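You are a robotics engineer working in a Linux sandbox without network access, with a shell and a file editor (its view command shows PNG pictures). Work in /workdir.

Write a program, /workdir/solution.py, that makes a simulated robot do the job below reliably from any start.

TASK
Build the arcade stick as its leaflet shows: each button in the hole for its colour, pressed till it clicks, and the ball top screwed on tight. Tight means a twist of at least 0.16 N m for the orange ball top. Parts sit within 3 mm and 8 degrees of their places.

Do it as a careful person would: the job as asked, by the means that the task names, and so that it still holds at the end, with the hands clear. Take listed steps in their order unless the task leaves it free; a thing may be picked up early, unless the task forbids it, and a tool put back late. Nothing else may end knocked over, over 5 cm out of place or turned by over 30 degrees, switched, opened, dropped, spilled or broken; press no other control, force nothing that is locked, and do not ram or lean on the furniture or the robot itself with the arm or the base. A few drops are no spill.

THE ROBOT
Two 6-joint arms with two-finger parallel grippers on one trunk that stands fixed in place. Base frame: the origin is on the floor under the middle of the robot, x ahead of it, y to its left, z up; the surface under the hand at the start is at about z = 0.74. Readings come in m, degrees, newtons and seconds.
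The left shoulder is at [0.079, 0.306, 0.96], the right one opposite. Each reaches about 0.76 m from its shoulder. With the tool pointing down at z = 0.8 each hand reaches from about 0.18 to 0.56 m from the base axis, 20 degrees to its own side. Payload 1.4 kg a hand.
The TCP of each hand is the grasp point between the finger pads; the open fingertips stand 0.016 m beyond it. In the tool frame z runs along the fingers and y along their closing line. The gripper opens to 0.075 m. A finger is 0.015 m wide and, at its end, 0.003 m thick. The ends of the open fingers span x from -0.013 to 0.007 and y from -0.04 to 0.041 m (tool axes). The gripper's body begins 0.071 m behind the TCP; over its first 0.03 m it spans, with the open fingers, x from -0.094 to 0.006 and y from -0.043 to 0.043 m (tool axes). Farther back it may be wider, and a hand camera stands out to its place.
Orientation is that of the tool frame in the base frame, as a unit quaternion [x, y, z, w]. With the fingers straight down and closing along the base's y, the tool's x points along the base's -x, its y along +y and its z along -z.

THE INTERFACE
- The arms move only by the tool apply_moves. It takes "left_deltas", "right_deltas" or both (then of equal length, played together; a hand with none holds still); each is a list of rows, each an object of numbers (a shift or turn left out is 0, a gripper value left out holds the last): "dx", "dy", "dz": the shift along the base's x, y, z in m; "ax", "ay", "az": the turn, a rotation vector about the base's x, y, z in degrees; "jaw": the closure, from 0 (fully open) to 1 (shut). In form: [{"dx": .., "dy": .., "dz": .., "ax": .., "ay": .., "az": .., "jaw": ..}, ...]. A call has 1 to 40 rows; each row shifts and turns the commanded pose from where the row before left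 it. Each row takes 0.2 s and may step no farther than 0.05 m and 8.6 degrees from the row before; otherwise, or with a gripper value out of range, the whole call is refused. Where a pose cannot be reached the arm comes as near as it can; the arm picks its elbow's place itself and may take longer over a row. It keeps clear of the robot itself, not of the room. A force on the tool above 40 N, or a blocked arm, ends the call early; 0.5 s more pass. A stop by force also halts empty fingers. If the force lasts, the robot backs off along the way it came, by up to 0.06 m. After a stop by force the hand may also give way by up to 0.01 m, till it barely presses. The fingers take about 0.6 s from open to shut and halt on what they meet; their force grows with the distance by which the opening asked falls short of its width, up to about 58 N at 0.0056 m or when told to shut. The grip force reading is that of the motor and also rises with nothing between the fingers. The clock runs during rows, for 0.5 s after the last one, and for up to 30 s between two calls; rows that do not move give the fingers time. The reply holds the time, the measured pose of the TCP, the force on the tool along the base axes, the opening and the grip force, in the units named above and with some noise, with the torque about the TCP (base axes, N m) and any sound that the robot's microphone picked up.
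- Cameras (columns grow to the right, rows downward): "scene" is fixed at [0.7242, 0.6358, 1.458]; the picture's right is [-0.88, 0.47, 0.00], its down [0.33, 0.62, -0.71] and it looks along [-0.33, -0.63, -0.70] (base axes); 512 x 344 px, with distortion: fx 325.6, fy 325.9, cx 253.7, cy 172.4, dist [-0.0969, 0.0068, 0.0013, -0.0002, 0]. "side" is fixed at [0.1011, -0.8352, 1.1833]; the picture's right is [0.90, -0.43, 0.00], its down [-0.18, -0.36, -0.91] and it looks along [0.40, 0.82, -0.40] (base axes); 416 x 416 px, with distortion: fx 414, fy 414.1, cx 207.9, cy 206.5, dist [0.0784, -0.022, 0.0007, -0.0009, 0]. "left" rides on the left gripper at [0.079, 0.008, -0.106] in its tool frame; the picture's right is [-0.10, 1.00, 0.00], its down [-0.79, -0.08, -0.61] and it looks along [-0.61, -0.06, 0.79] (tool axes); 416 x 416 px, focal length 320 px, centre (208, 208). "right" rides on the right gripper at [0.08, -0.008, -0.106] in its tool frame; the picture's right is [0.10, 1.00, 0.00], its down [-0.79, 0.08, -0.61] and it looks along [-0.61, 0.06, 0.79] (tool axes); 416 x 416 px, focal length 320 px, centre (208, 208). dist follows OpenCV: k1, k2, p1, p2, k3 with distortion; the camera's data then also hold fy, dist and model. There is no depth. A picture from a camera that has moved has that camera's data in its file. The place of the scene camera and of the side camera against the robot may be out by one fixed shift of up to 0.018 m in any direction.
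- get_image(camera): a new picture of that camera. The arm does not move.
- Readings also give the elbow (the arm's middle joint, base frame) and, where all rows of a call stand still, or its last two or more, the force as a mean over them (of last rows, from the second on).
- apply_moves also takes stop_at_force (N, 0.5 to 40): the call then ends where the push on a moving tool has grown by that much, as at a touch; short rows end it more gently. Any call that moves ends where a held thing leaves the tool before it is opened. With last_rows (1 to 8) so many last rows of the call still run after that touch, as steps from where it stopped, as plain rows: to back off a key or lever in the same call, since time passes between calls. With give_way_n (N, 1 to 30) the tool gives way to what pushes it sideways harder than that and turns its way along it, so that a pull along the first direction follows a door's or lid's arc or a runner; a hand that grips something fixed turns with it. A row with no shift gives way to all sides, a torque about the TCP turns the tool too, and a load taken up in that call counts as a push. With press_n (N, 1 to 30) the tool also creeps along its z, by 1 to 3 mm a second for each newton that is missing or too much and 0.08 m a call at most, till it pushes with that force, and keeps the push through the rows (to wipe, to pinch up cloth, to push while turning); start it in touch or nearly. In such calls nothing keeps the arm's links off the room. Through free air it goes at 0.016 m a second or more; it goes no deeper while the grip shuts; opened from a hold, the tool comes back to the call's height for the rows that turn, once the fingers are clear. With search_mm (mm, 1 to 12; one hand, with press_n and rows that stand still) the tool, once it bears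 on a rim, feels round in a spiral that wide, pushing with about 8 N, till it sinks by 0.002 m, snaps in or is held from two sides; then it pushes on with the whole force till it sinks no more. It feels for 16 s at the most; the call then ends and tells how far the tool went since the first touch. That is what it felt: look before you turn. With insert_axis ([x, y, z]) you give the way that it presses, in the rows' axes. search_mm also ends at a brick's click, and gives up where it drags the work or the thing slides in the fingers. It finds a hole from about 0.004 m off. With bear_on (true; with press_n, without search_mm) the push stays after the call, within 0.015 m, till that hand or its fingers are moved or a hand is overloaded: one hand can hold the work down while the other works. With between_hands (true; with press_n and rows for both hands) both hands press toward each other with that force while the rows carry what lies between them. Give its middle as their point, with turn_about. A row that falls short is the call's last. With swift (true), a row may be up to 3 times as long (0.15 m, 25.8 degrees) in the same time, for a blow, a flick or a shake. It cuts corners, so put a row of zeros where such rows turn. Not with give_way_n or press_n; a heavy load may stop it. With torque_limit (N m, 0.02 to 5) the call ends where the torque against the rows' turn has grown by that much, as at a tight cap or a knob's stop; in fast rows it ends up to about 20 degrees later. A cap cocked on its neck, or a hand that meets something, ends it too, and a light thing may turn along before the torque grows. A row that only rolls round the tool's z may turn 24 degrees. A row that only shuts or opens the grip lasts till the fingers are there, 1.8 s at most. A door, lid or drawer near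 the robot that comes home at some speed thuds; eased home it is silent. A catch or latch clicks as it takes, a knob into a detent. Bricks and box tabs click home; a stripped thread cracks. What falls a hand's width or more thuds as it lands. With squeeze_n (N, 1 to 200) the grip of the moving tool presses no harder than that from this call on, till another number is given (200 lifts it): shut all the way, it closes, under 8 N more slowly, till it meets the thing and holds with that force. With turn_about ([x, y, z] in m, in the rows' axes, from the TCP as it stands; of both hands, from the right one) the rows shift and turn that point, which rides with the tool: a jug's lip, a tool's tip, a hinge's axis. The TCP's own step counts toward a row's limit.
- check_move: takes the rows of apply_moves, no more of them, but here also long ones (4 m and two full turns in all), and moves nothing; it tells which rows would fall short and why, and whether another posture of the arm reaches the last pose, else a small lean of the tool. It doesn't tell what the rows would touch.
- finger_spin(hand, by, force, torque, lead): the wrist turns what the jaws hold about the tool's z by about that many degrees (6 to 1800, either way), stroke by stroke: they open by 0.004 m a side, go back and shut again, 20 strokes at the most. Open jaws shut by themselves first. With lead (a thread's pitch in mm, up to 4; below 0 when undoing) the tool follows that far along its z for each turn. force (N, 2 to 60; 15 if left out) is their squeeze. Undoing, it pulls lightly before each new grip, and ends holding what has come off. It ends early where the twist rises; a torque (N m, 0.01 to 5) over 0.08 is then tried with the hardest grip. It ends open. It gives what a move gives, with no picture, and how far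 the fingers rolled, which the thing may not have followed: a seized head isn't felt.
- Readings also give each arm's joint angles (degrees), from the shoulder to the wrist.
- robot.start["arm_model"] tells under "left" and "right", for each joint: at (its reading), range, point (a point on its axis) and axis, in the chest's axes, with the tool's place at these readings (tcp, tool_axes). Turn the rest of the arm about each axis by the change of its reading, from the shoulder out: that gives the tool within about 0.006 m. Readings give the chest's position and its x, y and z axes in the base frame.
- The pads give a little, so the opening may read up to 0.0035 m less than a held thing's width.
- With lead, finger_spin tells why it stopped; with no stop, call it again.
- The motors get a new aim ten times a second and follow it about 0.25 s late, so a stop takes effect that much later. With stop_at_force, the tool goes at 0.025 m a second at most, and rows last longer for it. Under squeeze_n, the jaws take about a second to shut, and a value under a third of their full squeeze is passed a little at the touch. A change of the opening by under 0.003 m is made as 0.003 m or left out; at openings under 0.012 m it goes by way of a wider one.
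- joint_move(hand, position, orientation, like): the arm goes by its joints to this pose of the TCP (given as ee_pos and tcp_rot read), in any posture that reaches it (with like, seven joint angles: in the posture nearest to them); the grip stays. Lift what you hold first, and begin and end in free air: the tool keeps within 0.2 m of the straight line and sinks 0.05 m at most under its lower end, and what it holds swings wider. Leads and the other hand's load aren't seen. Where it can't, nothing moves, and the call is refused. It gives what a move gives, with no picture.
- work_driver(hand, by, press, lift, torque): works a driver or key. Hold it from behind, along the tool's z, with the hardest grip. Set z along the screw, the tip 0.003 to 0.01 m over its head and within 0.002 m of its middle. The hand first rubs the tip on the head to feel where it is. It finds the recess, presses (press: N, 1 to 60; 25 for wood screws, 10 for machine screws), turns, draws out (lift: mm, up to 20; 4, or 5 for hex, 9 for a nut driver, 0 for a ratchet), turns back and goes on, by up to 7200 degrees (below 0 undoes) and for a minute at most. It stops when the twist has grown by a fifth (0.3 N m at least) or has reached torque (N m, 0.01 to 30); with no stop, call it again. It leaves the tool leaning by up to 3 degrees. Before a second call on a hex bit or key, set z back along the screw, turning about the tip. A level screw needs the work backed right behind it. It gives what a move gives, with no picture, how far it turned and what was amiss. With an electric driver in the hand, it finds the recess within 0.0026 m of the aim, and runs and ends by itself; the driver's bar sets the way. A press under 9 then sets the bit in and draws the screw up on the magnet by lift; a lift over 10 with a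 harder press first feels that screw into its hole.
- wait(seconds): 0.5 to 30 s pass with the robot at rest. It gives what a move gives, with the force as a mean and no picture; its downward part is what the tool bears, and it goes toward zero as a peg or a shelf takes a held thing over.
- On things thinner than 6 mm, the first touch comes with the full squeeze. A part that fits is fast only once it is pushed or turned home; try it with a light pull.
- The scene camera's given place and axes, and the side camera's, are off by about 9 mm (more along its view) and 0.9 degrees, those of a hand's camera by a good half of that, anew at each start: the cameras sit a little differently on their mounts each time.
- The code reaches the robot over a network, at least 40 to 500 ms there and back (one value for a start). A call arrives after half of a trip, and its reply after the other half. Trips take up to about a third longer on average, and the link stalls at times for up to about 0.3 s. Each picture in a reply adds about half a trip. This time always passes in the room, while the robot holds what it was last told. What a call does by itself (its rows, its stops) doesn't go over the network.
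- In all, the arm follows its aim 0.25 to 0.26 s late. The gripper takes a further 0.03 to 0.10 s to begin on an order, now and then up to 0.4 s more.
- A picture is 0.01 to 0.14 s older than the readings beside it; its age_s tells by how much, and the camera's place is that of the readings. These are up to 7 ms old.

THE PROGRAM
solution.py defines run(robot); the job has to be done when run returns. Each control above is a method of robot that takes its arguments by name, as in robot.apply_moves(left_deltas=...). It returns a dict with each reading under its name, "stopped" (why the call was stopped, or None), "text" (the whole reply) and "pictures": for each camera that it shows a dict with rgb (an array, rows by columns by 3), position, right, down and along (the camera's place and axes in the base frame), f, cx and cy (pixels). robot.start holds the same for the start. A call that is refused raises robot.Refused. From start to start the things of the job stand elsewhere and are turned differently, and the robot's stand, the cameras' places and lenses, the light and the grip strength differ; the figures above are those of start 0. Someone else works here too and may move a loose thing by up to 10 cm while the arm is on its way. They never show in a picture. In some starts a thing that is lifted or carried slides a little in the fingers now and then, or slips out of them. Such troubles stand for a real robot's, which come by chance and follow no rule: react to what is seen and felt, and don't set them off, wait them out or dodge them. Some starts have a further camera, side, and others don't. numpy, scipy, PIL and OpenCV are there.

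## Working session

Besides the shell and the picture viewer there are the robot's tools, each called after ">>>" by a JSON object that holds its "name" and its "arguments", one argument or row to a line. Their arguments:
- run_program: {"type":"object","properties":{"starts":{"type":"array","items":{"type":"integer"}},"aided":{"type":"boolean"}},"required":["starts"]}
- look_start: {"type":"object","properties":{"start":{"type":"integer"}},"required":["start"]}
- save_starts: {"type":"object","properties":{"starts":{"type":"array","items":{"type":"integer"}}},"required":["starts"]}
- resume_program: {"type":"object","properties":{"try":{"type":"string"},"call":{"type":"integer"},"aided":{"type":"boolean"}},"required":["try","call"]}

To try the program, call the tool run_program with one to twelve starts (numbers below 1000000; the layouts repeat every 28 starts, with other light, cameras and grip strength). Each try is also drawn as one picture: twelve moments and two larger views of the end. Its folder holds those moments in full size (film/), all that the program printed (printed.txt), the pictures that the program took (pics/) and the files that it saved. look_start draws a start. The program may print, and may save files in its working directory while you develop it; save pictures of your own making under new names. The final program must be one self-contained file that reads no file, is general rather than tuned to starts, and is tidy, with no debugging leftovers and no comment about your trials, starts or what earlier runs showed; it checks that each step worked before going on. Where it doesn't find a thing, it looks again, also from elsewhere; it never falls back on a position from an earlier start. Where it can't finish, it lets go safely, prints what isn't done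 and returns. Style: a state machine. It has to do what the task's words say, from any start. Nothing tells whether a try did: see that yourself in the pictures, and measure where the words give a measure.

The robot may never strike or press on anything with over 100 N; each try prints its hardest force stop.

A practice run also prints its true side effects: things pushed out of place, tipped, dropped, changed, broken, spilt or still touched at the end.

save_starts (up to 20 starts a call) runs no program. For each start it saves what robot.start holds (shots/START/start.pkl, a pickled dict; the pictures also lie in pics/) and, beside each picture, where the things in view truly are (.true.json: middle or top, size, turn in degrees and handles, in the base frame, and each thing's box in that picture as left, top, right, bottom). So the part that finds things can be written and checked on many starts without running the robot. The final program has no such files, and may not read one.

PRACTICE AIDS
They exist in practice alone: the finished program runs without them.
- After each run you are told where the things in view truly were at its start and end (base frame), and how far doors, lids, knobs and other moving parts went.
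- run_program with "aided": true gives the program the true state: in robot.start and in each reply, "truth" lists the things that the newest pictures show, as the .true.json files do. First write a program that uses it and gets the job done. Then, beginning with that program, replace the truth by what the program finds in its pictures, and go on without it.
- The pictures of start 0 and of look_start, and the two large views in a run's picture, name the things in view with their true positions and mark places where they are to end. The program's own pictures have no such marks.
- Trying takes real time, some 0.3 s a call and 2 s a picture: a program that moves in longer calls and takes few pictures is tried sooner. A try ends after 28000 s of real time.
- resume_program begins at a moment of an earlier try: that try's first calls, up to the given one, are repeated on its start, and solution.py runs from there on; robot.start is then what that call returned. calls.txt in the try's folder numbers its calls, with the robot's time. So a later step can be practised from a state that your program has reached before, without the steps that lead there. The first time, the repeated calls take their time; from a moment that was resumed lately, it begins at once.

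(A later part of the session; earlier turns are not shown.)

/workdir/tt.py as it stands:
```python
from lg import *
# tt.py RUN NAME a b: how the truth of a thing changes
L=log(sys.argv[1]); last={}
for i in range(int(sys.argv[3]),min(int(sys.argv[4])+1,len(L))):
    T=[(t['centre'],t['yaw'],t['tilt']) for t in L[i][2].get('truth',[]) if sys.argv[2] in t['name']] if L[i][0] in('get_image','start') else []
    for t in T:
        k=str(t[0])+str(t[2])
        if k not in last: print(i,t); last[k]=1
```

```bash
cd /workdir && grep -v colour runs/069_start296/trace.txt | cut -c1-220 | tail -n +80; cat t144.py; cat t135.py | head -50
```

```text
412-421 pick 5s 0.52/0.3 0.54/1.2 0.58/1.1 
421-429 bring 7s 0.52/1.0 0.52/0.6 0.52/0.6 
429-430 inspect 1s 0.67/0.2 0.71/3.5 
430-434 press 3s  
434-434 choose 0s  === shaft cover 
434-438 study 3s 0.14/1.9 0.29/1.5 0.10/2.7 0.24/3.5 0.78/2.8 0.19/2.6 
438-438 plan 15s  left cost 7.4 lean 40 spot
438-453 pick 9s 0.84/0.9 0.85/0.9 0.78/0.6 0.76/1.4 0.76/0.5 0.78/0.7 
453-459 hand_over 6s 0.61/0.6 0.61/0.5 0.61/0.5 
459-459 choose 0s  === shaft cover 
459-459 plan 3s  right cost 0.3 lean 0 direct
459-470 pick 8s 0.82/1.1 0.76/0.4 0.60/0.4 
470-472 bring 2s  SETBACK the right arm dropped
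472-475 recover 1s  
475-478 reassess 2s  
478-495 search 22s 0.25/1.5 0.13/1.7 0.71/1.7 0.26/1.5 0.13/1.7 0.29/5.9 
495-495 choose 0s  === shaft cover 
495-499 study 6s 0.34/1.6 0.08/2.0 0.31/2.8 0.08/1.7 0.31/2.1 0.16/1.5 
499-499 plan 7s  right cost 0.3 lean 0 direct
499-510 pick 6s 0.60/0.7 0.67/1.5 0.73/1.2 0.70/1.3 
510-523 bring 15s 0.36/0.7 0.37/0.4 0.37/0.5 
523-526 inspect 5s 0.74/0.6 0.75/1.6 0.60/1.2 0.62/1.7 
526-526 choose 0s  === dust washer 
526-531 study 9s 0.14/0.8 0.02/1.7 0.10/2.2 0.02/2.5 0.06/1.5 -0.04/1.0 
531-531 plan 4s  left cost 9.1 lean 20 direct
531-543 pick 6s 0.90/0.7 0.82/1.6 0.78/1.3 0.78/0.4 0.78/1.1 0.80/1.8 SETBACK the hand does not get at the dust washer
543-546 recover 1s  
546-548 reassess 2s  
548-548 choose 0s  === dust washer 
548-548 plan 3s  left cost 15.3 lean 20 direct
548-563 pick 8s 0.90/0.0 0.82/0.3 0.77/0.9 0.80/1.0 0.80/0.3 0.78/0.7 
563-565 bring 1s  SETBACK the left arm dropped
565-568 recover 1s  
568-571 reassess 2s  
571-587 search 18s 0.78/4.5 0.83/4.2 0.79/6.2 0.79/2.6 0.83/2.2 0.79/4.1 
587-587 choose 0s  === dust washer 
587-591 study 3s 0.80/5.8 0.79/6.3 0.80/3.0 0.78/3.8 
591-591 plan 1s  left cost 15.3 lean 20 direct
591-591 plan 1s  left cost 17.0 lean 10 direct
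591-604 pick 14s 0.87/2.6 0.91/2.4 0.89/1.8 0.89/0.7 0.86/0.8 0.86/1.5 SETBACK the hand does not get at the dust washer
604-607 recover 1s  
607-609 reassess 2s  
609-609 choose 0s  === dust washer 
609-609 plan 1s  left cost 15.3 lean 20 direct
609-623 pick 8s 0.85/1.7 0.83/1.1 0.82/0.6 0.81/0.4 0.81/0.7 0.80/0.2 SETBACK the fingers have missed the dust washer
623-626 recover 1s  
626-628 reassess 2s  
628-643 search 15s 0.79/4.3 0.85/6.2 0.80/7.8 0.79/2.2 0.85/4.7 0.80/4.3 
643-643 choose 0s  === dust washer 
643-647 study 3s 0.74/6.9 0.76/6.2 0.74/3.5 0.77/3.9 
647-647 plan 1s  left cost 13.4 lean 0 direct
647-659 pick 8s 0.87/2.1 0.82/2.4 0.81/1.6 0.82/1.7 
659-671 bring 17s 0.79/2.3 0.79/0.8 0.79/0.9 
671-672 inspect 1s 0.73/0.6 0.73/1.6 
672-672 choose 0s  === ball top 
672-682 study 9s 0.82/1.0 0.86/1.9 0.82/0.6 0.81/0.7 0.86/1.3 0.68/1.0 
682-682 plan 1s  left cost 1.4 lean 0 direct
682-691 pick 5s 0.87/0.3 0.85/0.7 0.81/0.3 
691-693 bring 1s  SETBACK the left arm dropped
693-696 recover 1s  
696-699 reassess 2s  
699-715 search 14s 0.05/3.0 0.03/2.2 0.03/0.4 0.07/1.2 0.12/3.5 0.78/1.5 
715-715 choose 0s  === ball top 
715-723 study 7s 0.76/1.4 0.90/1.4 0.88/0.7 0.76/0.7 0.90/1.0 0.86/0.5 
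723-723 plan 1s  left cost 1.4 lean 0 direct
723-732 pick 5s 0.84/0.8 0.84/1.1 0.75/0.5 
732-760 bring 46s 0.79/1.3 0.79/0.7 0.79/0.7 0.79/1.2 0.79/0.6 0.79/0.6 SETBACK the ball top does not go in
760-762 recover 1s  
762-790 bring 47s 0.58/0.9 0.60/0.6 0.56/0.8 0.58/1.0 0.61/1.0 0.63/1.2 SETBACK the ball top does not go in
790-792 recover 1s  
792-799 put_aside 9s 0.64/1.2 0.64/0.8 0.64/0.8 
799-801 reassess 2s  
801-801 choose 0s  === ball top 
801-811 study 9s 0.84/1.3 0.80/0.7 0.89/0.9 0.62/1.7 0.84/0.5 0.81/0.4 
811-811 plan 1s  left cost 1.7 lean 10 direct
811-826 pick 8s 0.83/0.6 0.81/0.3 0.78/2.3 0.76/1.7 0.76/0.8 0.78/0.5 
826-836 bring 12s 0.65/1.1 0.65/0.9 0.61/0.7 
836-837 inspect 1s 0.85/1.0 0.85/1.0 
892    stop stopped in row 14 (right hand): the torque grew by the amoun [(36.0, 0.74), (76.0, 0.828)]
899    stop stopped in row 4 (right hand): the torque grew by the amount [(36.0, 0.74), (76.0, 0.828)]
906    stop stopped in row 4 (right hand): the torque grew by the amount [(36.0, 0.74), (76.0, 0.828)]
837-910 screw 95s 0.81/1.3 0.80/2.3 
910-910 choose 0s  === palm rest 
910-917 study 6s 0.48/1.4 0.48/1.1 0.45/3.7 0.40/2.0 0.39/1.9 0.38/1.0 
917-917 plan 11s  left cost 30.1 lean 30 spot
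917-932 pick 9s 0.74/0.4 0.76/1.9 0.67/0.8 0.66/1.5 0.68/1.0 0.70/2.3 
932-938 put_aside 8s 0.72/1.1 0.74/1.0 0.73/0.9 
938-943 reassess 7s  
943-943 choose 0s  === palm rest 
943-943 plan 12s  left cost 27.1 lean 40 spot
943-947 pick 8s -0.02/1.3 SETBACK the palm rest is not where it was seen
947-950 recover 1s  
950-952 reassess 2s  
952-960 search 7s 0.39/8.8 0.32/3.3 0.29/7.1 0.38/9.5 0.54/9.7 0.67/9.8 
960-1018 look_around 29s  
1018-1023 find_case 6s  
1023-1037 calibrate 12s  
1037-1037 choose 0s  === palm rest 
1037-1041 study 5s 0.48/1.9 0.02/2.5 0.40/2.3 0.10/2.4 0.40/2.9 0.02/7.5 SETBACK the palm rest is not where it was seen
1041-1044 recover 1s  
1044-1046 reassess 2s  
1046-1055 search 11s 0.16/4.2 0.07/0.3 0.07/2.7 0.08/4.7 0.06/6.2 0.07/6.1 
1055-1055 choose 0s  === palm rest 
1055-1059 study 4s 0.55/2.2 0.39/2.6 0.35/2.3 0.36/1.6 0.40/2.7 0.39/0.5 
1059-1059 plan 0s  right cost 14.6 lean 25 direct
1059-1064 pick 5s 0.25/0.8 SETBACK the palm rest is not where it was seen
1064-1067 recover 1s  
1067-1071 reassess 3s  
1071-1129 look_around 27s  
1129-1134 find_case 4s  
1134-1149 calibrate 11s  
1149-1149 choose 0s  === palm rest 
1149-1153 study 5s 0.48/1.8 0.52/2.3 0.53/2.0 0.42/1.8 0.61/3.5 0.42/0.7 
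1153-1153 plan 0s  right cost inf lean 0 direct
1153-1153 clear_way 0s  SETBACK the palm rest is out of reach
1153-1156 recover 1s  
1156-1158 reassess 1s  
1158-1166 search 10s 0.29/3.3 0.03/2.5 0.30/3.7 0.03/1.3 0.26/1.9 0.08/2.6 
1166-1166 choose 0s  === palm rest 
1166-1170 study 4s 0.54/2.7 0.55/1.4 0.55/3.3 0.51/1.9 0.56/3.2 0.51/1.6 
1170-1170 plan 0s  right cost inf lean 0 direct
1170-1170 clear_way 0s  SETBACK the palm rest is out of reach
1170-1173 recover 1s  
1173-1175 reassess 2s  
1175-1183 search 10s 0.32/2.9 0.36/3.0 0.27/1.3 0.46/2.5 0.24/2.9 0.42/2.7 
1183-1183 choose 0s  === palm rest 
1183-1187 study 4s 0.57/2.6 0.49/1.9 0.57/2.4 0.47/2.1 0.51/2.1 0.33/1.8 
1187-1187 plan 0s  right cost inf lean 0 direct
1187-1187 clear_way 0s  SETBACK the palm rest is out of reach
1187-1190 recover 1s  
1190-1192 reassess 2s  
1192-1250 look_around 28s  
1250-1255 find_case 4s  
1255-1271 calibrate 13s  
1271-1271 choose 0s  === palm rest 
1271-1277 study 7s 0.59/0.4 0.60/1.3 0.60/0.3 0.63/2.1 0.63/0.3 0.43/1.2 
1277-1277 plan 0s  right cost 8.9 lean 16 direct
1277-1292 pick 9s 0.66/3.6 0.70/3.8 0.71/1.7 0.72/3.2 0.70/1.9 
1292-1294 bring 1s  SETBACK the right arm dropped
1294-1297 recover 1s  
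1297-1300 reassess 1s  
1300-1318 search 18s 0.11/1.3 0.08/4.1 0.06/1.8 0.04/1.6 0.04/3.2 0.00/1.8 
1318-1376 look_around 28s  
1376-1381 find_case 4s  
1381-1396 calibrate 11s  
1396-1396 choose 0s  === palm rest 
1396-1402 study 6s 0.21/1.3 0.63/1.9 0.30/1.9 0.54/1.0 0.30/2.2 0.54/1.0 
1402-1402 plan 11s  right cost 16.7 lean 25 direct
1402-1415 pick 10s 0.75/2.8 0.65/1.6 0.66/2.0 0.65/1.5 
1415-1424 bring 13s 0.69/2.3 0.68/1.3 0.68/1.3 
1424-1432 inspect 6s 0.74/3.5 0.67/4.3 0.80/5.3 0.58/4.9 0.47/3.5 0.37/3.5 
1432-1436 finish 2s  
from t140 import *
run = sys.argv[1]
for z in map(int, sys.argv[2:]):
    b = snap(run, z); part = b.part; pose = part.guess.pose; bench = b.bench
    t = [t for t in truths(b, z).values() if name_of(t) == part.name]
    print(z, part.name, 'est', carry(pose, (part.shape.height / 2 * UP)[None]), 'yaw %.0f tilt %.0f' % (bearing(pose[:3, 0]) / DEG, tilt_of(pose) / DEG), pose[:3, 2], [(x['centre'], x['yaw'], x['tilt']) for x in t])
    for arm in b.arms:
        c, _ = holding_costs(arm, part.shape, pose, bench.solids(part)); print('  ', arm.side, c.min(), np.isfinite(c).sum())
    print('   spots', len(spots_for(bench, part, False)))
from lg import *
run = sys.argv[1]; L = log(run); a = int(sys.argv[2]); last = None
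S = pickle.load(open(rdir(run) + '/snaps.pkl', 'rb'))
c = [t for x in L[a:] for t in x[2].get('truth', []) if 'case' in t['name']][-1]; case = shift(*c['centre'][:2], 0.796) @ turn('z', c['yaw'] * DEG)
for k in sorted(k for k in S if k[1] == 'plan' and k[0] >= a):
    b = snap(run, k[0]); p = b.part.guess.pose; i = k[0]
    t = next(t for x in L[i::-1] for t in x[2].get('truth', []) if 'rest' in t['name'])
    mid = carry(p, REST.middle[None])[0]; d = (np.array(t['centre']) - mid) @ p[:3, :3]
    print(i, 'truth in case', (carry(invert(case), np.array([t['centre']]))[0] * 1e3).round(0), 'yaw', t['yaw'] - c['yaw'], 'tilt', t['tilt'], '| error', (d * 1e3).round(1), 'tilt %.0f' % (tilt_of(p) / DEG), 'dyaw %.0f' % ((bearing(p[:3, 0]) / DEG - t['yaw'] + 90) % 180 - 90))
```

```bash
cd /workdir && cat src/m6_builder.py
```

```text
# ---------------------------------------------------------------------------------------------
# The state machine

ROUGH_SPREAD = np.array([20 * MM, 20 * MM, 0, 0, 0, 4 * DEG])    # of a first guess at the case
ROUGH_DOUBT = columns(*ROUGH_SPREAD)
MOST_SETBACKS = 12         # in one step
AWKWARD = 9                # the cost of a hold from which on it may pay to slide the case
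MOST_SLIDES = 3            # in one step
MOST_SHIFT, MOST_SWING = 41 * MM, 18 * DEG      # of the case, from where it stood


def levelled(case):
    return shift(*case[:2, 3], TABLE + CASE_HEIGHT) @ turn('z', bearing(case[:3, 0]))


def most_typical(fits):
    """Of several fits to one part, the one that the others bear out best."""
    axes = np.array([carry(fit.pose, np.outer([0, 30 * MM], UP)).ravel() for fit in fits])
    return fits[(length(axes[:, None] - axes) @ [fit.score ** 2 for fit in fits]).argmin()]


class Builder:
    """Each state is a method that returns the next state."""

    def __init__(self, robot):
        self.link, self.bench = Link(robot), Bench()
        self.hands = [Hand(Arm(self.link, side), self.bench) for side in SIDES]
        self.hand = self.hands[0]          # the one at work
        self.views, self.surveys = [], 0
        self.home = None                   # where the case stood before it was slid
        self.part = self.transfer = self.focus = None
        self.touched = False               # whether the step's part has been brought to its seat
        self.setbacks, self.insertions, self.slides = Counter(), Counter(), Counter()

    def run(self):
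        state = self.look_around
        while state:
            state = self.attempt(state)

    def attempt(self, state):
        try:
            return state()
        except (Setback, self.link.robot.Refused, ValueError, cv2.error) as setback:
            print(f'Setback: {setback}.')
            self.setbacks[self.progress] += 1
            return self.recover if self.setbacks[self.progress] <= MOST_SETBACKS else self.finish

    @property
    def progress(self):
        return len(self.bench.fitted)

    @property
    def step(self):
        return self.bench.steps[0]

    @property
    def arms(self):
        """The arms, the one at work first."""
        return [hand.arm for hand in sorted(self.hands, key=lambda hand: hand is not self.hand)]

    def use(self, arm):
        """Puts an arm to work, with the other out of its way."""
        for hand in self.hands:
            if hand.arm is not arm:
                hand.park()
        self.hand = next(hand for hand in self.hands if hand.arm is arm)
        return self.hand

    def hand_for(self, place):
        """The hand that is to look at a place."""
        return self.use(min(self.arms, key=lambda arm: length((place - arm.chain.base)[:2])
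                            + 0.06 * (arm is not self.hand.arm)))

    # -- getting to know the scene

    def look_around(self):
        swing = (0, 12, -10)[self.surveys % 3]
        self.views = [view for arm in self.arms for view in self.use(arm).survey(swing)]
        self.surveys += 1
        return self.find_case

    def sees_case(self, pose):
        """Looks closely for the case near a pose, and notes it if the printed rings bear it out."""
        self.bench.case, steps = pose, []
        least_matched, least_share = 180 - 4 * self.progress, 0.7 - 0.012 * self.progress
        for view in self.hand_for(pose[:3, 3]).views_of(pose[:3, 3], 0.27, 4):
            fit = fit_case(view, Guess(pose, ROUGH_DOUBT))
            if fit and fit.matched > least_matched and fit.share > least_share:
                moved = length(carry(fit.pose, RING_MIDDLES) - carry(pose, RING_MIDDLES)).max()
                if self.bench.terrain and moved < 2 * MM:
                    return True
                steps.append(step_between(pose, levelled(fit.pose)))
                self.views.append(view)
                if not view.arm.calibrated:
                    break
        if steps:
            self.bench.case = levelled(displaced(pose, np.median(steps, 0)))
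        return bool(steps)

    def find_case(self):
        self.hand.park()
        fixed = [View(self.link.call('get_image', camera=name)['pictures'][name])
                 for name in ('scene', 'side') if name in self.link.robot.start['pictures']]
        if self.bench.case is not None and self.sees_case(self.bench.case):
            return self.calibrate
        if any(map(self.sees_case, case_candidates(fixed + self.views)[:5])):
            return self.calibrate
        self.bench.case = None
        raise Setback('the case is not to be seen')

    def calibrate(self):
        """Has each arm look at the case from many postures, and fits its errors to what it sees."""
        for arm in self.arms:
            rough, earlier = self.bench.case, [view for view in self.views if view.arm is arm]
            close = list(self.use(arm).views_of(rough[:3, 3], 0.2, 3 if arm.calibrated else 7))
            self.views += close
            if arm.calibrated:
                continue
            spread = ROUGH_SPREAD * (1e-3 if any(other.calibrated for other in self.arms) else 1)
            arm.sightings, arm.finger_fit = [], fit_fingers(arm, close + earlier[::4])
            for view in close + earlier:
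                view.relocate()
                doubt = ROUGH_DOUBT / (1 + len(arm.sightings)) ** 2
                sighting = sight_case(view, Guess(self.bench.case, doubt))
                if sighting:
                    arm.sightings.append(sighting)
                    self.bench.case = arm.calibrate(rough, spread)
            if not arm.calibrated:
                raise Setback(f'the {arm.side} arm cannot be calibrated')
            arm.gains = white_balance(close, self.bench)
        for view in self.views:
            view.relocate()
        return self.take_stock

    def take_stock(self):
        bench = self.bench
        bench.loose, bench.terrain = [], None
        find_parts(self.views, bench, bench.missing(), habit=0.1)
        bench.terrain = Terrain(self.views, bench)
        if bench.rack is None:
            washers = (part.guess.pose for part in bench.loose if part.shape is WASHER)
            bench.rack = next(washers, None)
        return self.hunt

    def hunt(self):
        """While the next part is missing, has a close look at the places that have its colour."""
        bench, name = self.bench, self.step.name
        places = likely_places(self.views, bench, [name])[name] if name in bench.missing() else []
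        for place, _ in places[:4]:
            if name in bench.missing():
                self.look_for(place, 0.16)
        return self.choose

    def look_for(self, place, nearest):
        """Looks for the missing parts round a place, from no nearer than that."""
        place = np.r_[place[:2], ground(self.bench, place[:2])]
        views = list(self.hand_for(place).views_of(place, nearest, 4))
        find_parts(views, self.bench, self.bench.missing(), habit=0.04)

    # -- fetching a part

    def choose(self):
        if not self.bench.steps:
            return self.finish
        seat = self.step.seat(self.bench.case)[:3, 3]
        parts = [part for part in self.bench.loose if part.name == self.step.name]
        if not parts:
            self.focus = seat
            raise Setback(f'the {self.step.name} is not to be seen')
        self.part = min(parts, key=lambda part: length(part.place - seat))
        self.focus = self.part.place
        return self.plan if self.part.studied else self.study

    def study(self):
        """Looks at the part from several sides, to see just how it lies."""
        part, shape = self.part, self.part.shape
        nearest, yaw = 0.14 + shape.hull()[:, 0].max(), bearing(part.guess.pose[:3, 0])
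        count = 4 if shape is BALL else 2
        views = list(self.hand_for(part.place).views_of(part.place, nearest, count))
        fit = examine(views, self.bench, part.name, part.place[:2], yaw, 0.04, part)
        if fit is None or fit.score < 0.35:
            self.bench.loose.remove(part)
            raise Setback(f'the {part.name} is not where it was seen')
        foot = -part.guess.pose[:3, 2]
        part.guess, part.studied = fit, True
        if shape is WASHER and on_rails(fit.pose):
            self.bench.rack = fit.pose = along_rails(views, fit.pose)
        if shape is REST and shows_underside(views, fit.pose):
            fit.pose = fit.pose @ shift(z=shape.height) @ turn('x', np.pi)
        if shape is BALL:
            axis = -find_hole(views, self.bench, part.place, foot)
            turned = turn('z', bearing(axis)) @ turn('y', np.arctan2(length(axis[:2]), axis[2]))
            fit.pose = shape.resting(shift(*part.place) @ turned @ shift(*-shape.middle),
                                     ground(self.bench, part.place[:2]))
        return self.plan

    def plan(self):
        if self.slides[self.progress] < MOST_SLIDES and self.awkward_steps():
            self.slides[self.progress] += 1
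            return self.make_room
        pose = self.part.guess.pose
        lies_true = {BALL: tilt_of(pose) < DEG, REST: on_table(pose)}.get(self.part.shape, True)
        self.transfer = self.transfer_of(self.part, lies_true)
        return self.pick if self.transfer.cost < np.inf else self.clear_way

    def transfer_of(self, part, direct):
        bench, pose = self.bench, part.guess.pose
        step = next(step for step in bench.steps if step.name == part.name)
        return plan_transfer(self.arms, step, pose, step.seat(bench.case, step.release),
                             lambda: spots_for(bench, part, lying=tilt_of(pose) > 45 * DEG),
                             bench.solids(part), direct)

    def clear_way(self):
        """Sets about moving another part, if one lies too close to the one that is wanted."""
        for other in self.bench.loose:
            gap = min(solid.distance(carry(self.part.guess.pose, self.part.shape.hull())).min()
                      for solid in other.shape.solids(other.guess.pose))
            if other is not self.part and gap < 20 * MM:
                self.transfer = self.transfer_of(other, False)
                if self.transfer.spot is not None and self.transfer.cost < np.inf:
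                    self.part = other
                    return self.pick
        self.bench.loose.remove(self.part)
        raise Setback(f'the {self.part.name} is out of reach')

    def awkwardness(self, step, bench):
        """The cost of the harder end of a step: taking its part, or holding it at its seat."""
        part = self.part if step is self.step else next(
            (part for part in bench.loose if part.name == step.name), None)
        poses = [step.seat(bench.case, step.release)] + ([part.guess.pose] if part else [])
        return max(min((holding_costs(arm, step.shape, pose, bench.solids(part))[0]
                        + grasp_costs(arm, step.shape)).min() for arm in self.arms)
                   for pose in poses)

    def awkward_steps(self):
        """The steps for which the case had better stand elsewhere. It is best slid by its bare
        shaft, and never by the ball, so the steps after the cover are thought of in time."""
        steps = {COVER: self.bench.steps, REST: []}.get(self.step.shape, [self.step])
        return [step for step in steps if self.awkwardness(step, self.bench) > AWKWARD]

    def make_room(self):
        """Slides the case a little, if that brings a part or its seat within reach."""
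        bench, steps = self.bench, self.awkward_steps()
        self.home = bench.case if self.home is None else self.home

        def cost(way):
            moved = bench.with_case(dragged(bench.case, way))
            step = step_between(self.home, moved.case)
            gap = min(moved.case_solid().distance(carry(part.guess.pose, part.shape.hull())).min()
                      for part in bench.loose)
            too_far = length(step[:3]) > MOST_SHIFT or length(step[3:]) > MOST_SWING
            if way.any() and (too_far or gap < 6 * MM):
                return np.inf
            return (sum(min(self.awkwardness(step, moved), 30) for step in steps)
                    + length(way) / (20 * MM) + (2 + 6 * max(1 - gap / (20 * MM), 0)) * way.any())

        ways = np.vstack([np.zeros(3)] + [circle(far * MM, 0, 18) for far in (8, 18, 28, 38)])
        way = min(ways, key=cost)
        covered = self.step.shape in (WASHER, BALL)
        height, beyond = (38 * MM, 12 * MM) if covered else (24 * MM, 6 * MM)
        handle = carry(bench.case, np.r_[STICK, height][None])[0]
        touch = plan_touch(self.arms, handle, beyond, SHAFT_OPENING, bench.solids())
        if not way.any() or touch is None:
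            self.slides[self.progress] = MOST_SLIDES
            return self.plan
        self.use(touch[0]).drag(touch[1], way)
        bench.case = dragged(bench.case, way)
        return self.plan if self.sees_case(bench.case) else self.look_around

    def pick(self):
        self.use(self.transfer.arm).take(self.part, self.transfer.take)
        return self.bring if self.transfer.spot is None else self.hand_over

    def hand_over(self):
        """Sets the part down where it can be taken in a better way."""
        tool = plan_delivery(self.hand.arm, self.hand.part, self.transfer.spot, self.bench.solids())
        if tool is None:
            return self.put_aside
        self.hand.set_down(tool)
        return self.choose

    def put_aside(self):
        hand, bench = self.hand, self.bench
        for lying in (False, True):
            spots = spots_for(bench, hand.part, lying)
            tool = plan_delivery(hand.arm, hand.part, spots, bench.solids())
            if tool is not None:
                hand.set_down(tool)
                return self.reassess
        raise Setback(f'there is no place for the {hand.part.name}')

    # -- fitting it

    def bring(self):
        hand, step = self.hand, self.step
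        seat = step.seat(self.bench.case, step.release)
        tool = plan_delivery(hand.arm, hand.part, seat, self.bench.solids(), step.care)
        if self.insertions[hand.part] >= 2 and step.shape is BALL:
            hand.try_other_foot()
        if tool is None or self.insertions[hand.part] >= 2:
            return self.put_aside
        self.insertions[hand.part] += 1
        self.focus, self.touched = seat[:3, 3], True
        hand.insert(step, tool)
        return self.inspect

    def seated(self, leeway, evidence=0.0):
        """Whether the views, on top of the evidence given, speak for the part being in its seat.
        If it is seen askew there, it is noted as loose."""
        step, fits = self.step, []
        for view in itertools.chain([self.hand.look()], self.views_of_seat()):
            lead, askew = fit_at_seat(view, self.bench, step, leeway)
            evidence += lead
            if evidence > (0.25 if step.shape is REST else 0.08):
                break
            fits += filter(None, [askew])
        if evidence <= 0 and len(fits) > 1 and step.shape is not BALL:
            studied = step.shape is not REST
            self.bench.loose.append(Part(step.name, step.shape, most_typical(fits), studied))
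        return evidence > 0

    def views_of_seat(self):
        place = self.step.seat(self.bench.case)[:3, 3]
        nearest, count = (0.22, 4) if self.step.shape is REST else (0.17, 3)
        yield from self.hand_for(place).views_of(place, nearest, count)

    def inspect(self):
        if not self.seated(self.step.leeway):
            raise Setback(f'the {self.step.name} is not in its seat')
        return self.secure

    def secure(self):
        ways = {BIG_BUTTON: self.press, SMALL_BUTTON: self.press, BALL: self.screw}
        return ways.get(self.step.shape, self.tick_off)

    def press(self):
        step = self.step
        cap = step.seat(self.bench.case)[:3, 3] + (step.shape.height + MM) * UP
        touch = plan_touch(self.arms, cap, FINGERTIP, 0, self.bench.solids())
        if touch is None or not self.use(touch[0]).press(touch[1]):
            raise Setback(f'the {step.name} has not clicked')
        return self.tick_off

    def screw(self):
        step = self.step
        centre = step.seat(self.bench.case, (step.home + step.release) / 2)[:3, 3] + BALL.middle
        plan = plan_stroke(self.arms, centre, BALL_OPENING, self.bench.solids())
        if plan is None:
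            raise Setback('no arm can turn the ball top')
        self.use(plan[0]).screw(plan[1])
        if not self.seated(0):
            raise Setback('the ball top is not down on the shaft')
        return self.tick_off

    def tick_off(self):
        print(f'Fitted: {self.step.name}.')
        self.bench.fitted.append(self.step)
        self.touched = False
        for hand in self.hands:
            hand.target, hand.arm.shunned = None, []
        return self.choose

    # -- when something has gone wrong

    def recover(self):
        """Gets the hand clear, and sees to it that the next try is made in another posture."""
        hand = self.hand
        if hand.part and hand.has_lost():
            self.focus = hand.arm.pose[:3, 3]
        elif hand.target is not None:
            hand.arm.shunned.append(hand.target)
        hand.target = None
        hand.get_clear()
        if hand.part is None:
            return self.reassess
        return self.bring if hand.part.name == self.step.name else self.put_aside

    def reassess(self):
        bench = self.bench
        if bench.terrain is None or bench.case is None or not self.sees_case(bench.case):
            return self.look_around
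        return self.search

    def search(self):
        """Looks for a missing part: in its seat, round the place of the trouble, all over. Every
        third time it looks all over in any case, lest it keep taking something else for it."""
        bench, step = self.bench, self.step
        if step.name not in bench.missing():
            return self.choose
        if self.touched and self.seated(step.leeway, -0.1):
            return self.secure
        if self.setbacks[self.progress] % 3 == 0:
            return self.look_around
        if step.name in bench.missing():
            self.look_for(self.focus, 0.28)
        return self.look_around if step.name in bench.missing() else self.choose

    def finish(self):
        """Sets down what is held, gets the hands out of the way and tells what is not done."""
        for action in (self.put_aside, self.put_aside, self.hand.lay_down):
            self.attempt(self.hand.get_clear)
            if self.hand.part is None:
                break
            self.attempt(action)
        for hand in self.hands:
            self.attempt(hand.park)
        left = ', '.join(step.name for step in self.bench.steps)
        print(f'Not done: {left}.' if left else 'The arcade stick is built.')


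def run(robot):
    Builder(robot).run()
```

```bash
cd /workdir && export OMP_NUM_THREADS=1; python3 tt.py 069_start296 rest 900 1440 | cut -c1-200 | head -40; python3 t135.py 069_start296 900; timeout 300 python3 t144.py 069_start296 1153 1170 1187 1277
```

```text
906 ([0.669, 0.504, 0.748], -170.0, 0)
934 ([0.437, 0.23, 0.895], -104.0, 89)
943 ([0.435, 0.228, 0.85], 90.0, 90)
947 ([0.435, 0.251, 0.849], 90.0, 102)
952 ([0.38, 0.128, 0.781], -106.0, 22)
1300 ([0.389, 0.121, 0.748], -128.0, 0)
1418 ([0.545, -0.041, 0.824], -144.0, 2)
1425 ([0.547, -0.04, 0.804], -144.0, 0)
917 truth in case [418. 295. -48.] yaw -206.0 tilt 0 | error [ 0.2  0.8 -0.7] tilt 0 dyaw -1
943 truth in case [ 66. 209.  54.] yaw 54.0 tilt 90 | error [-0.   0.  -1.5] tilt 90 dyaw 20
1059 truth in case [-37. 160. -15.] yaw -142.0 tilt 22 | error [ 3.9 10.7 32.5] tilt 0 dyaw 6
1153 truth in case [-37. 160. -15.] yaw -142.0 tilt 22 | error [ 577.  -319.7  -32. ] tilt 180 dyaw 16
1170 truth in case [-37. 160. -15.] yaw -142.0 tilt 22 | error [ 591.5 -316.6  -31.9] tilt 180 dyaw 16
1187 truth in case [-37. 160. -15.] yaw -142.0 tilt 22 | error [ 540.9 -317.1  -32.1] tilt 180 dyaw 16
1277 truth in case [-37. 160. -15.] yaw -142.0 tilt 22 | error [ 0.5 -0.9 -3.5] tilt 14 dyaw 0
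1402 truth in case [-34. 149. -48.] yaw -164.0 tilt 0 | error [-0.1 -0.1 -0.4] tilt 0 dyaw 1
1153 palm rest est [[ 0.697 -0.45   0.749]] yaw 90 tilt 180 [ 0. -0. -1.] [([0.38, 0.128, 0.781], -106.0, 22)]
   right inf 0
   left inf 0
   spots 69
1170 palm rest est [[ 0.696 -0.464  0.749]] yaw 90 tilt 180 [ 0. -0. -1.] [([0.38, 0.128, 0.781], -106.0, 22)]
   right inf 0
   left inf 0
   spots 69
1187 palm rest est [[ 0.696 -0.414  0.749]] yaw 90 tilt 180 [ 0. -0. -1.] [([0.38, 0.128, 0.781], -106.0, 22)]
   right inf 0
   left inf 0
   spots 69
1277 palm rest est [[0.379 0.129 0.785]] yaw 74 tilt 14 [0.107 0.223 0.969] [([0.38, 0.128, 0.781], -106.0, 22)]
   left 0.47067290873418094 255
   right 0.2490364479471383 102
   spots 73
```

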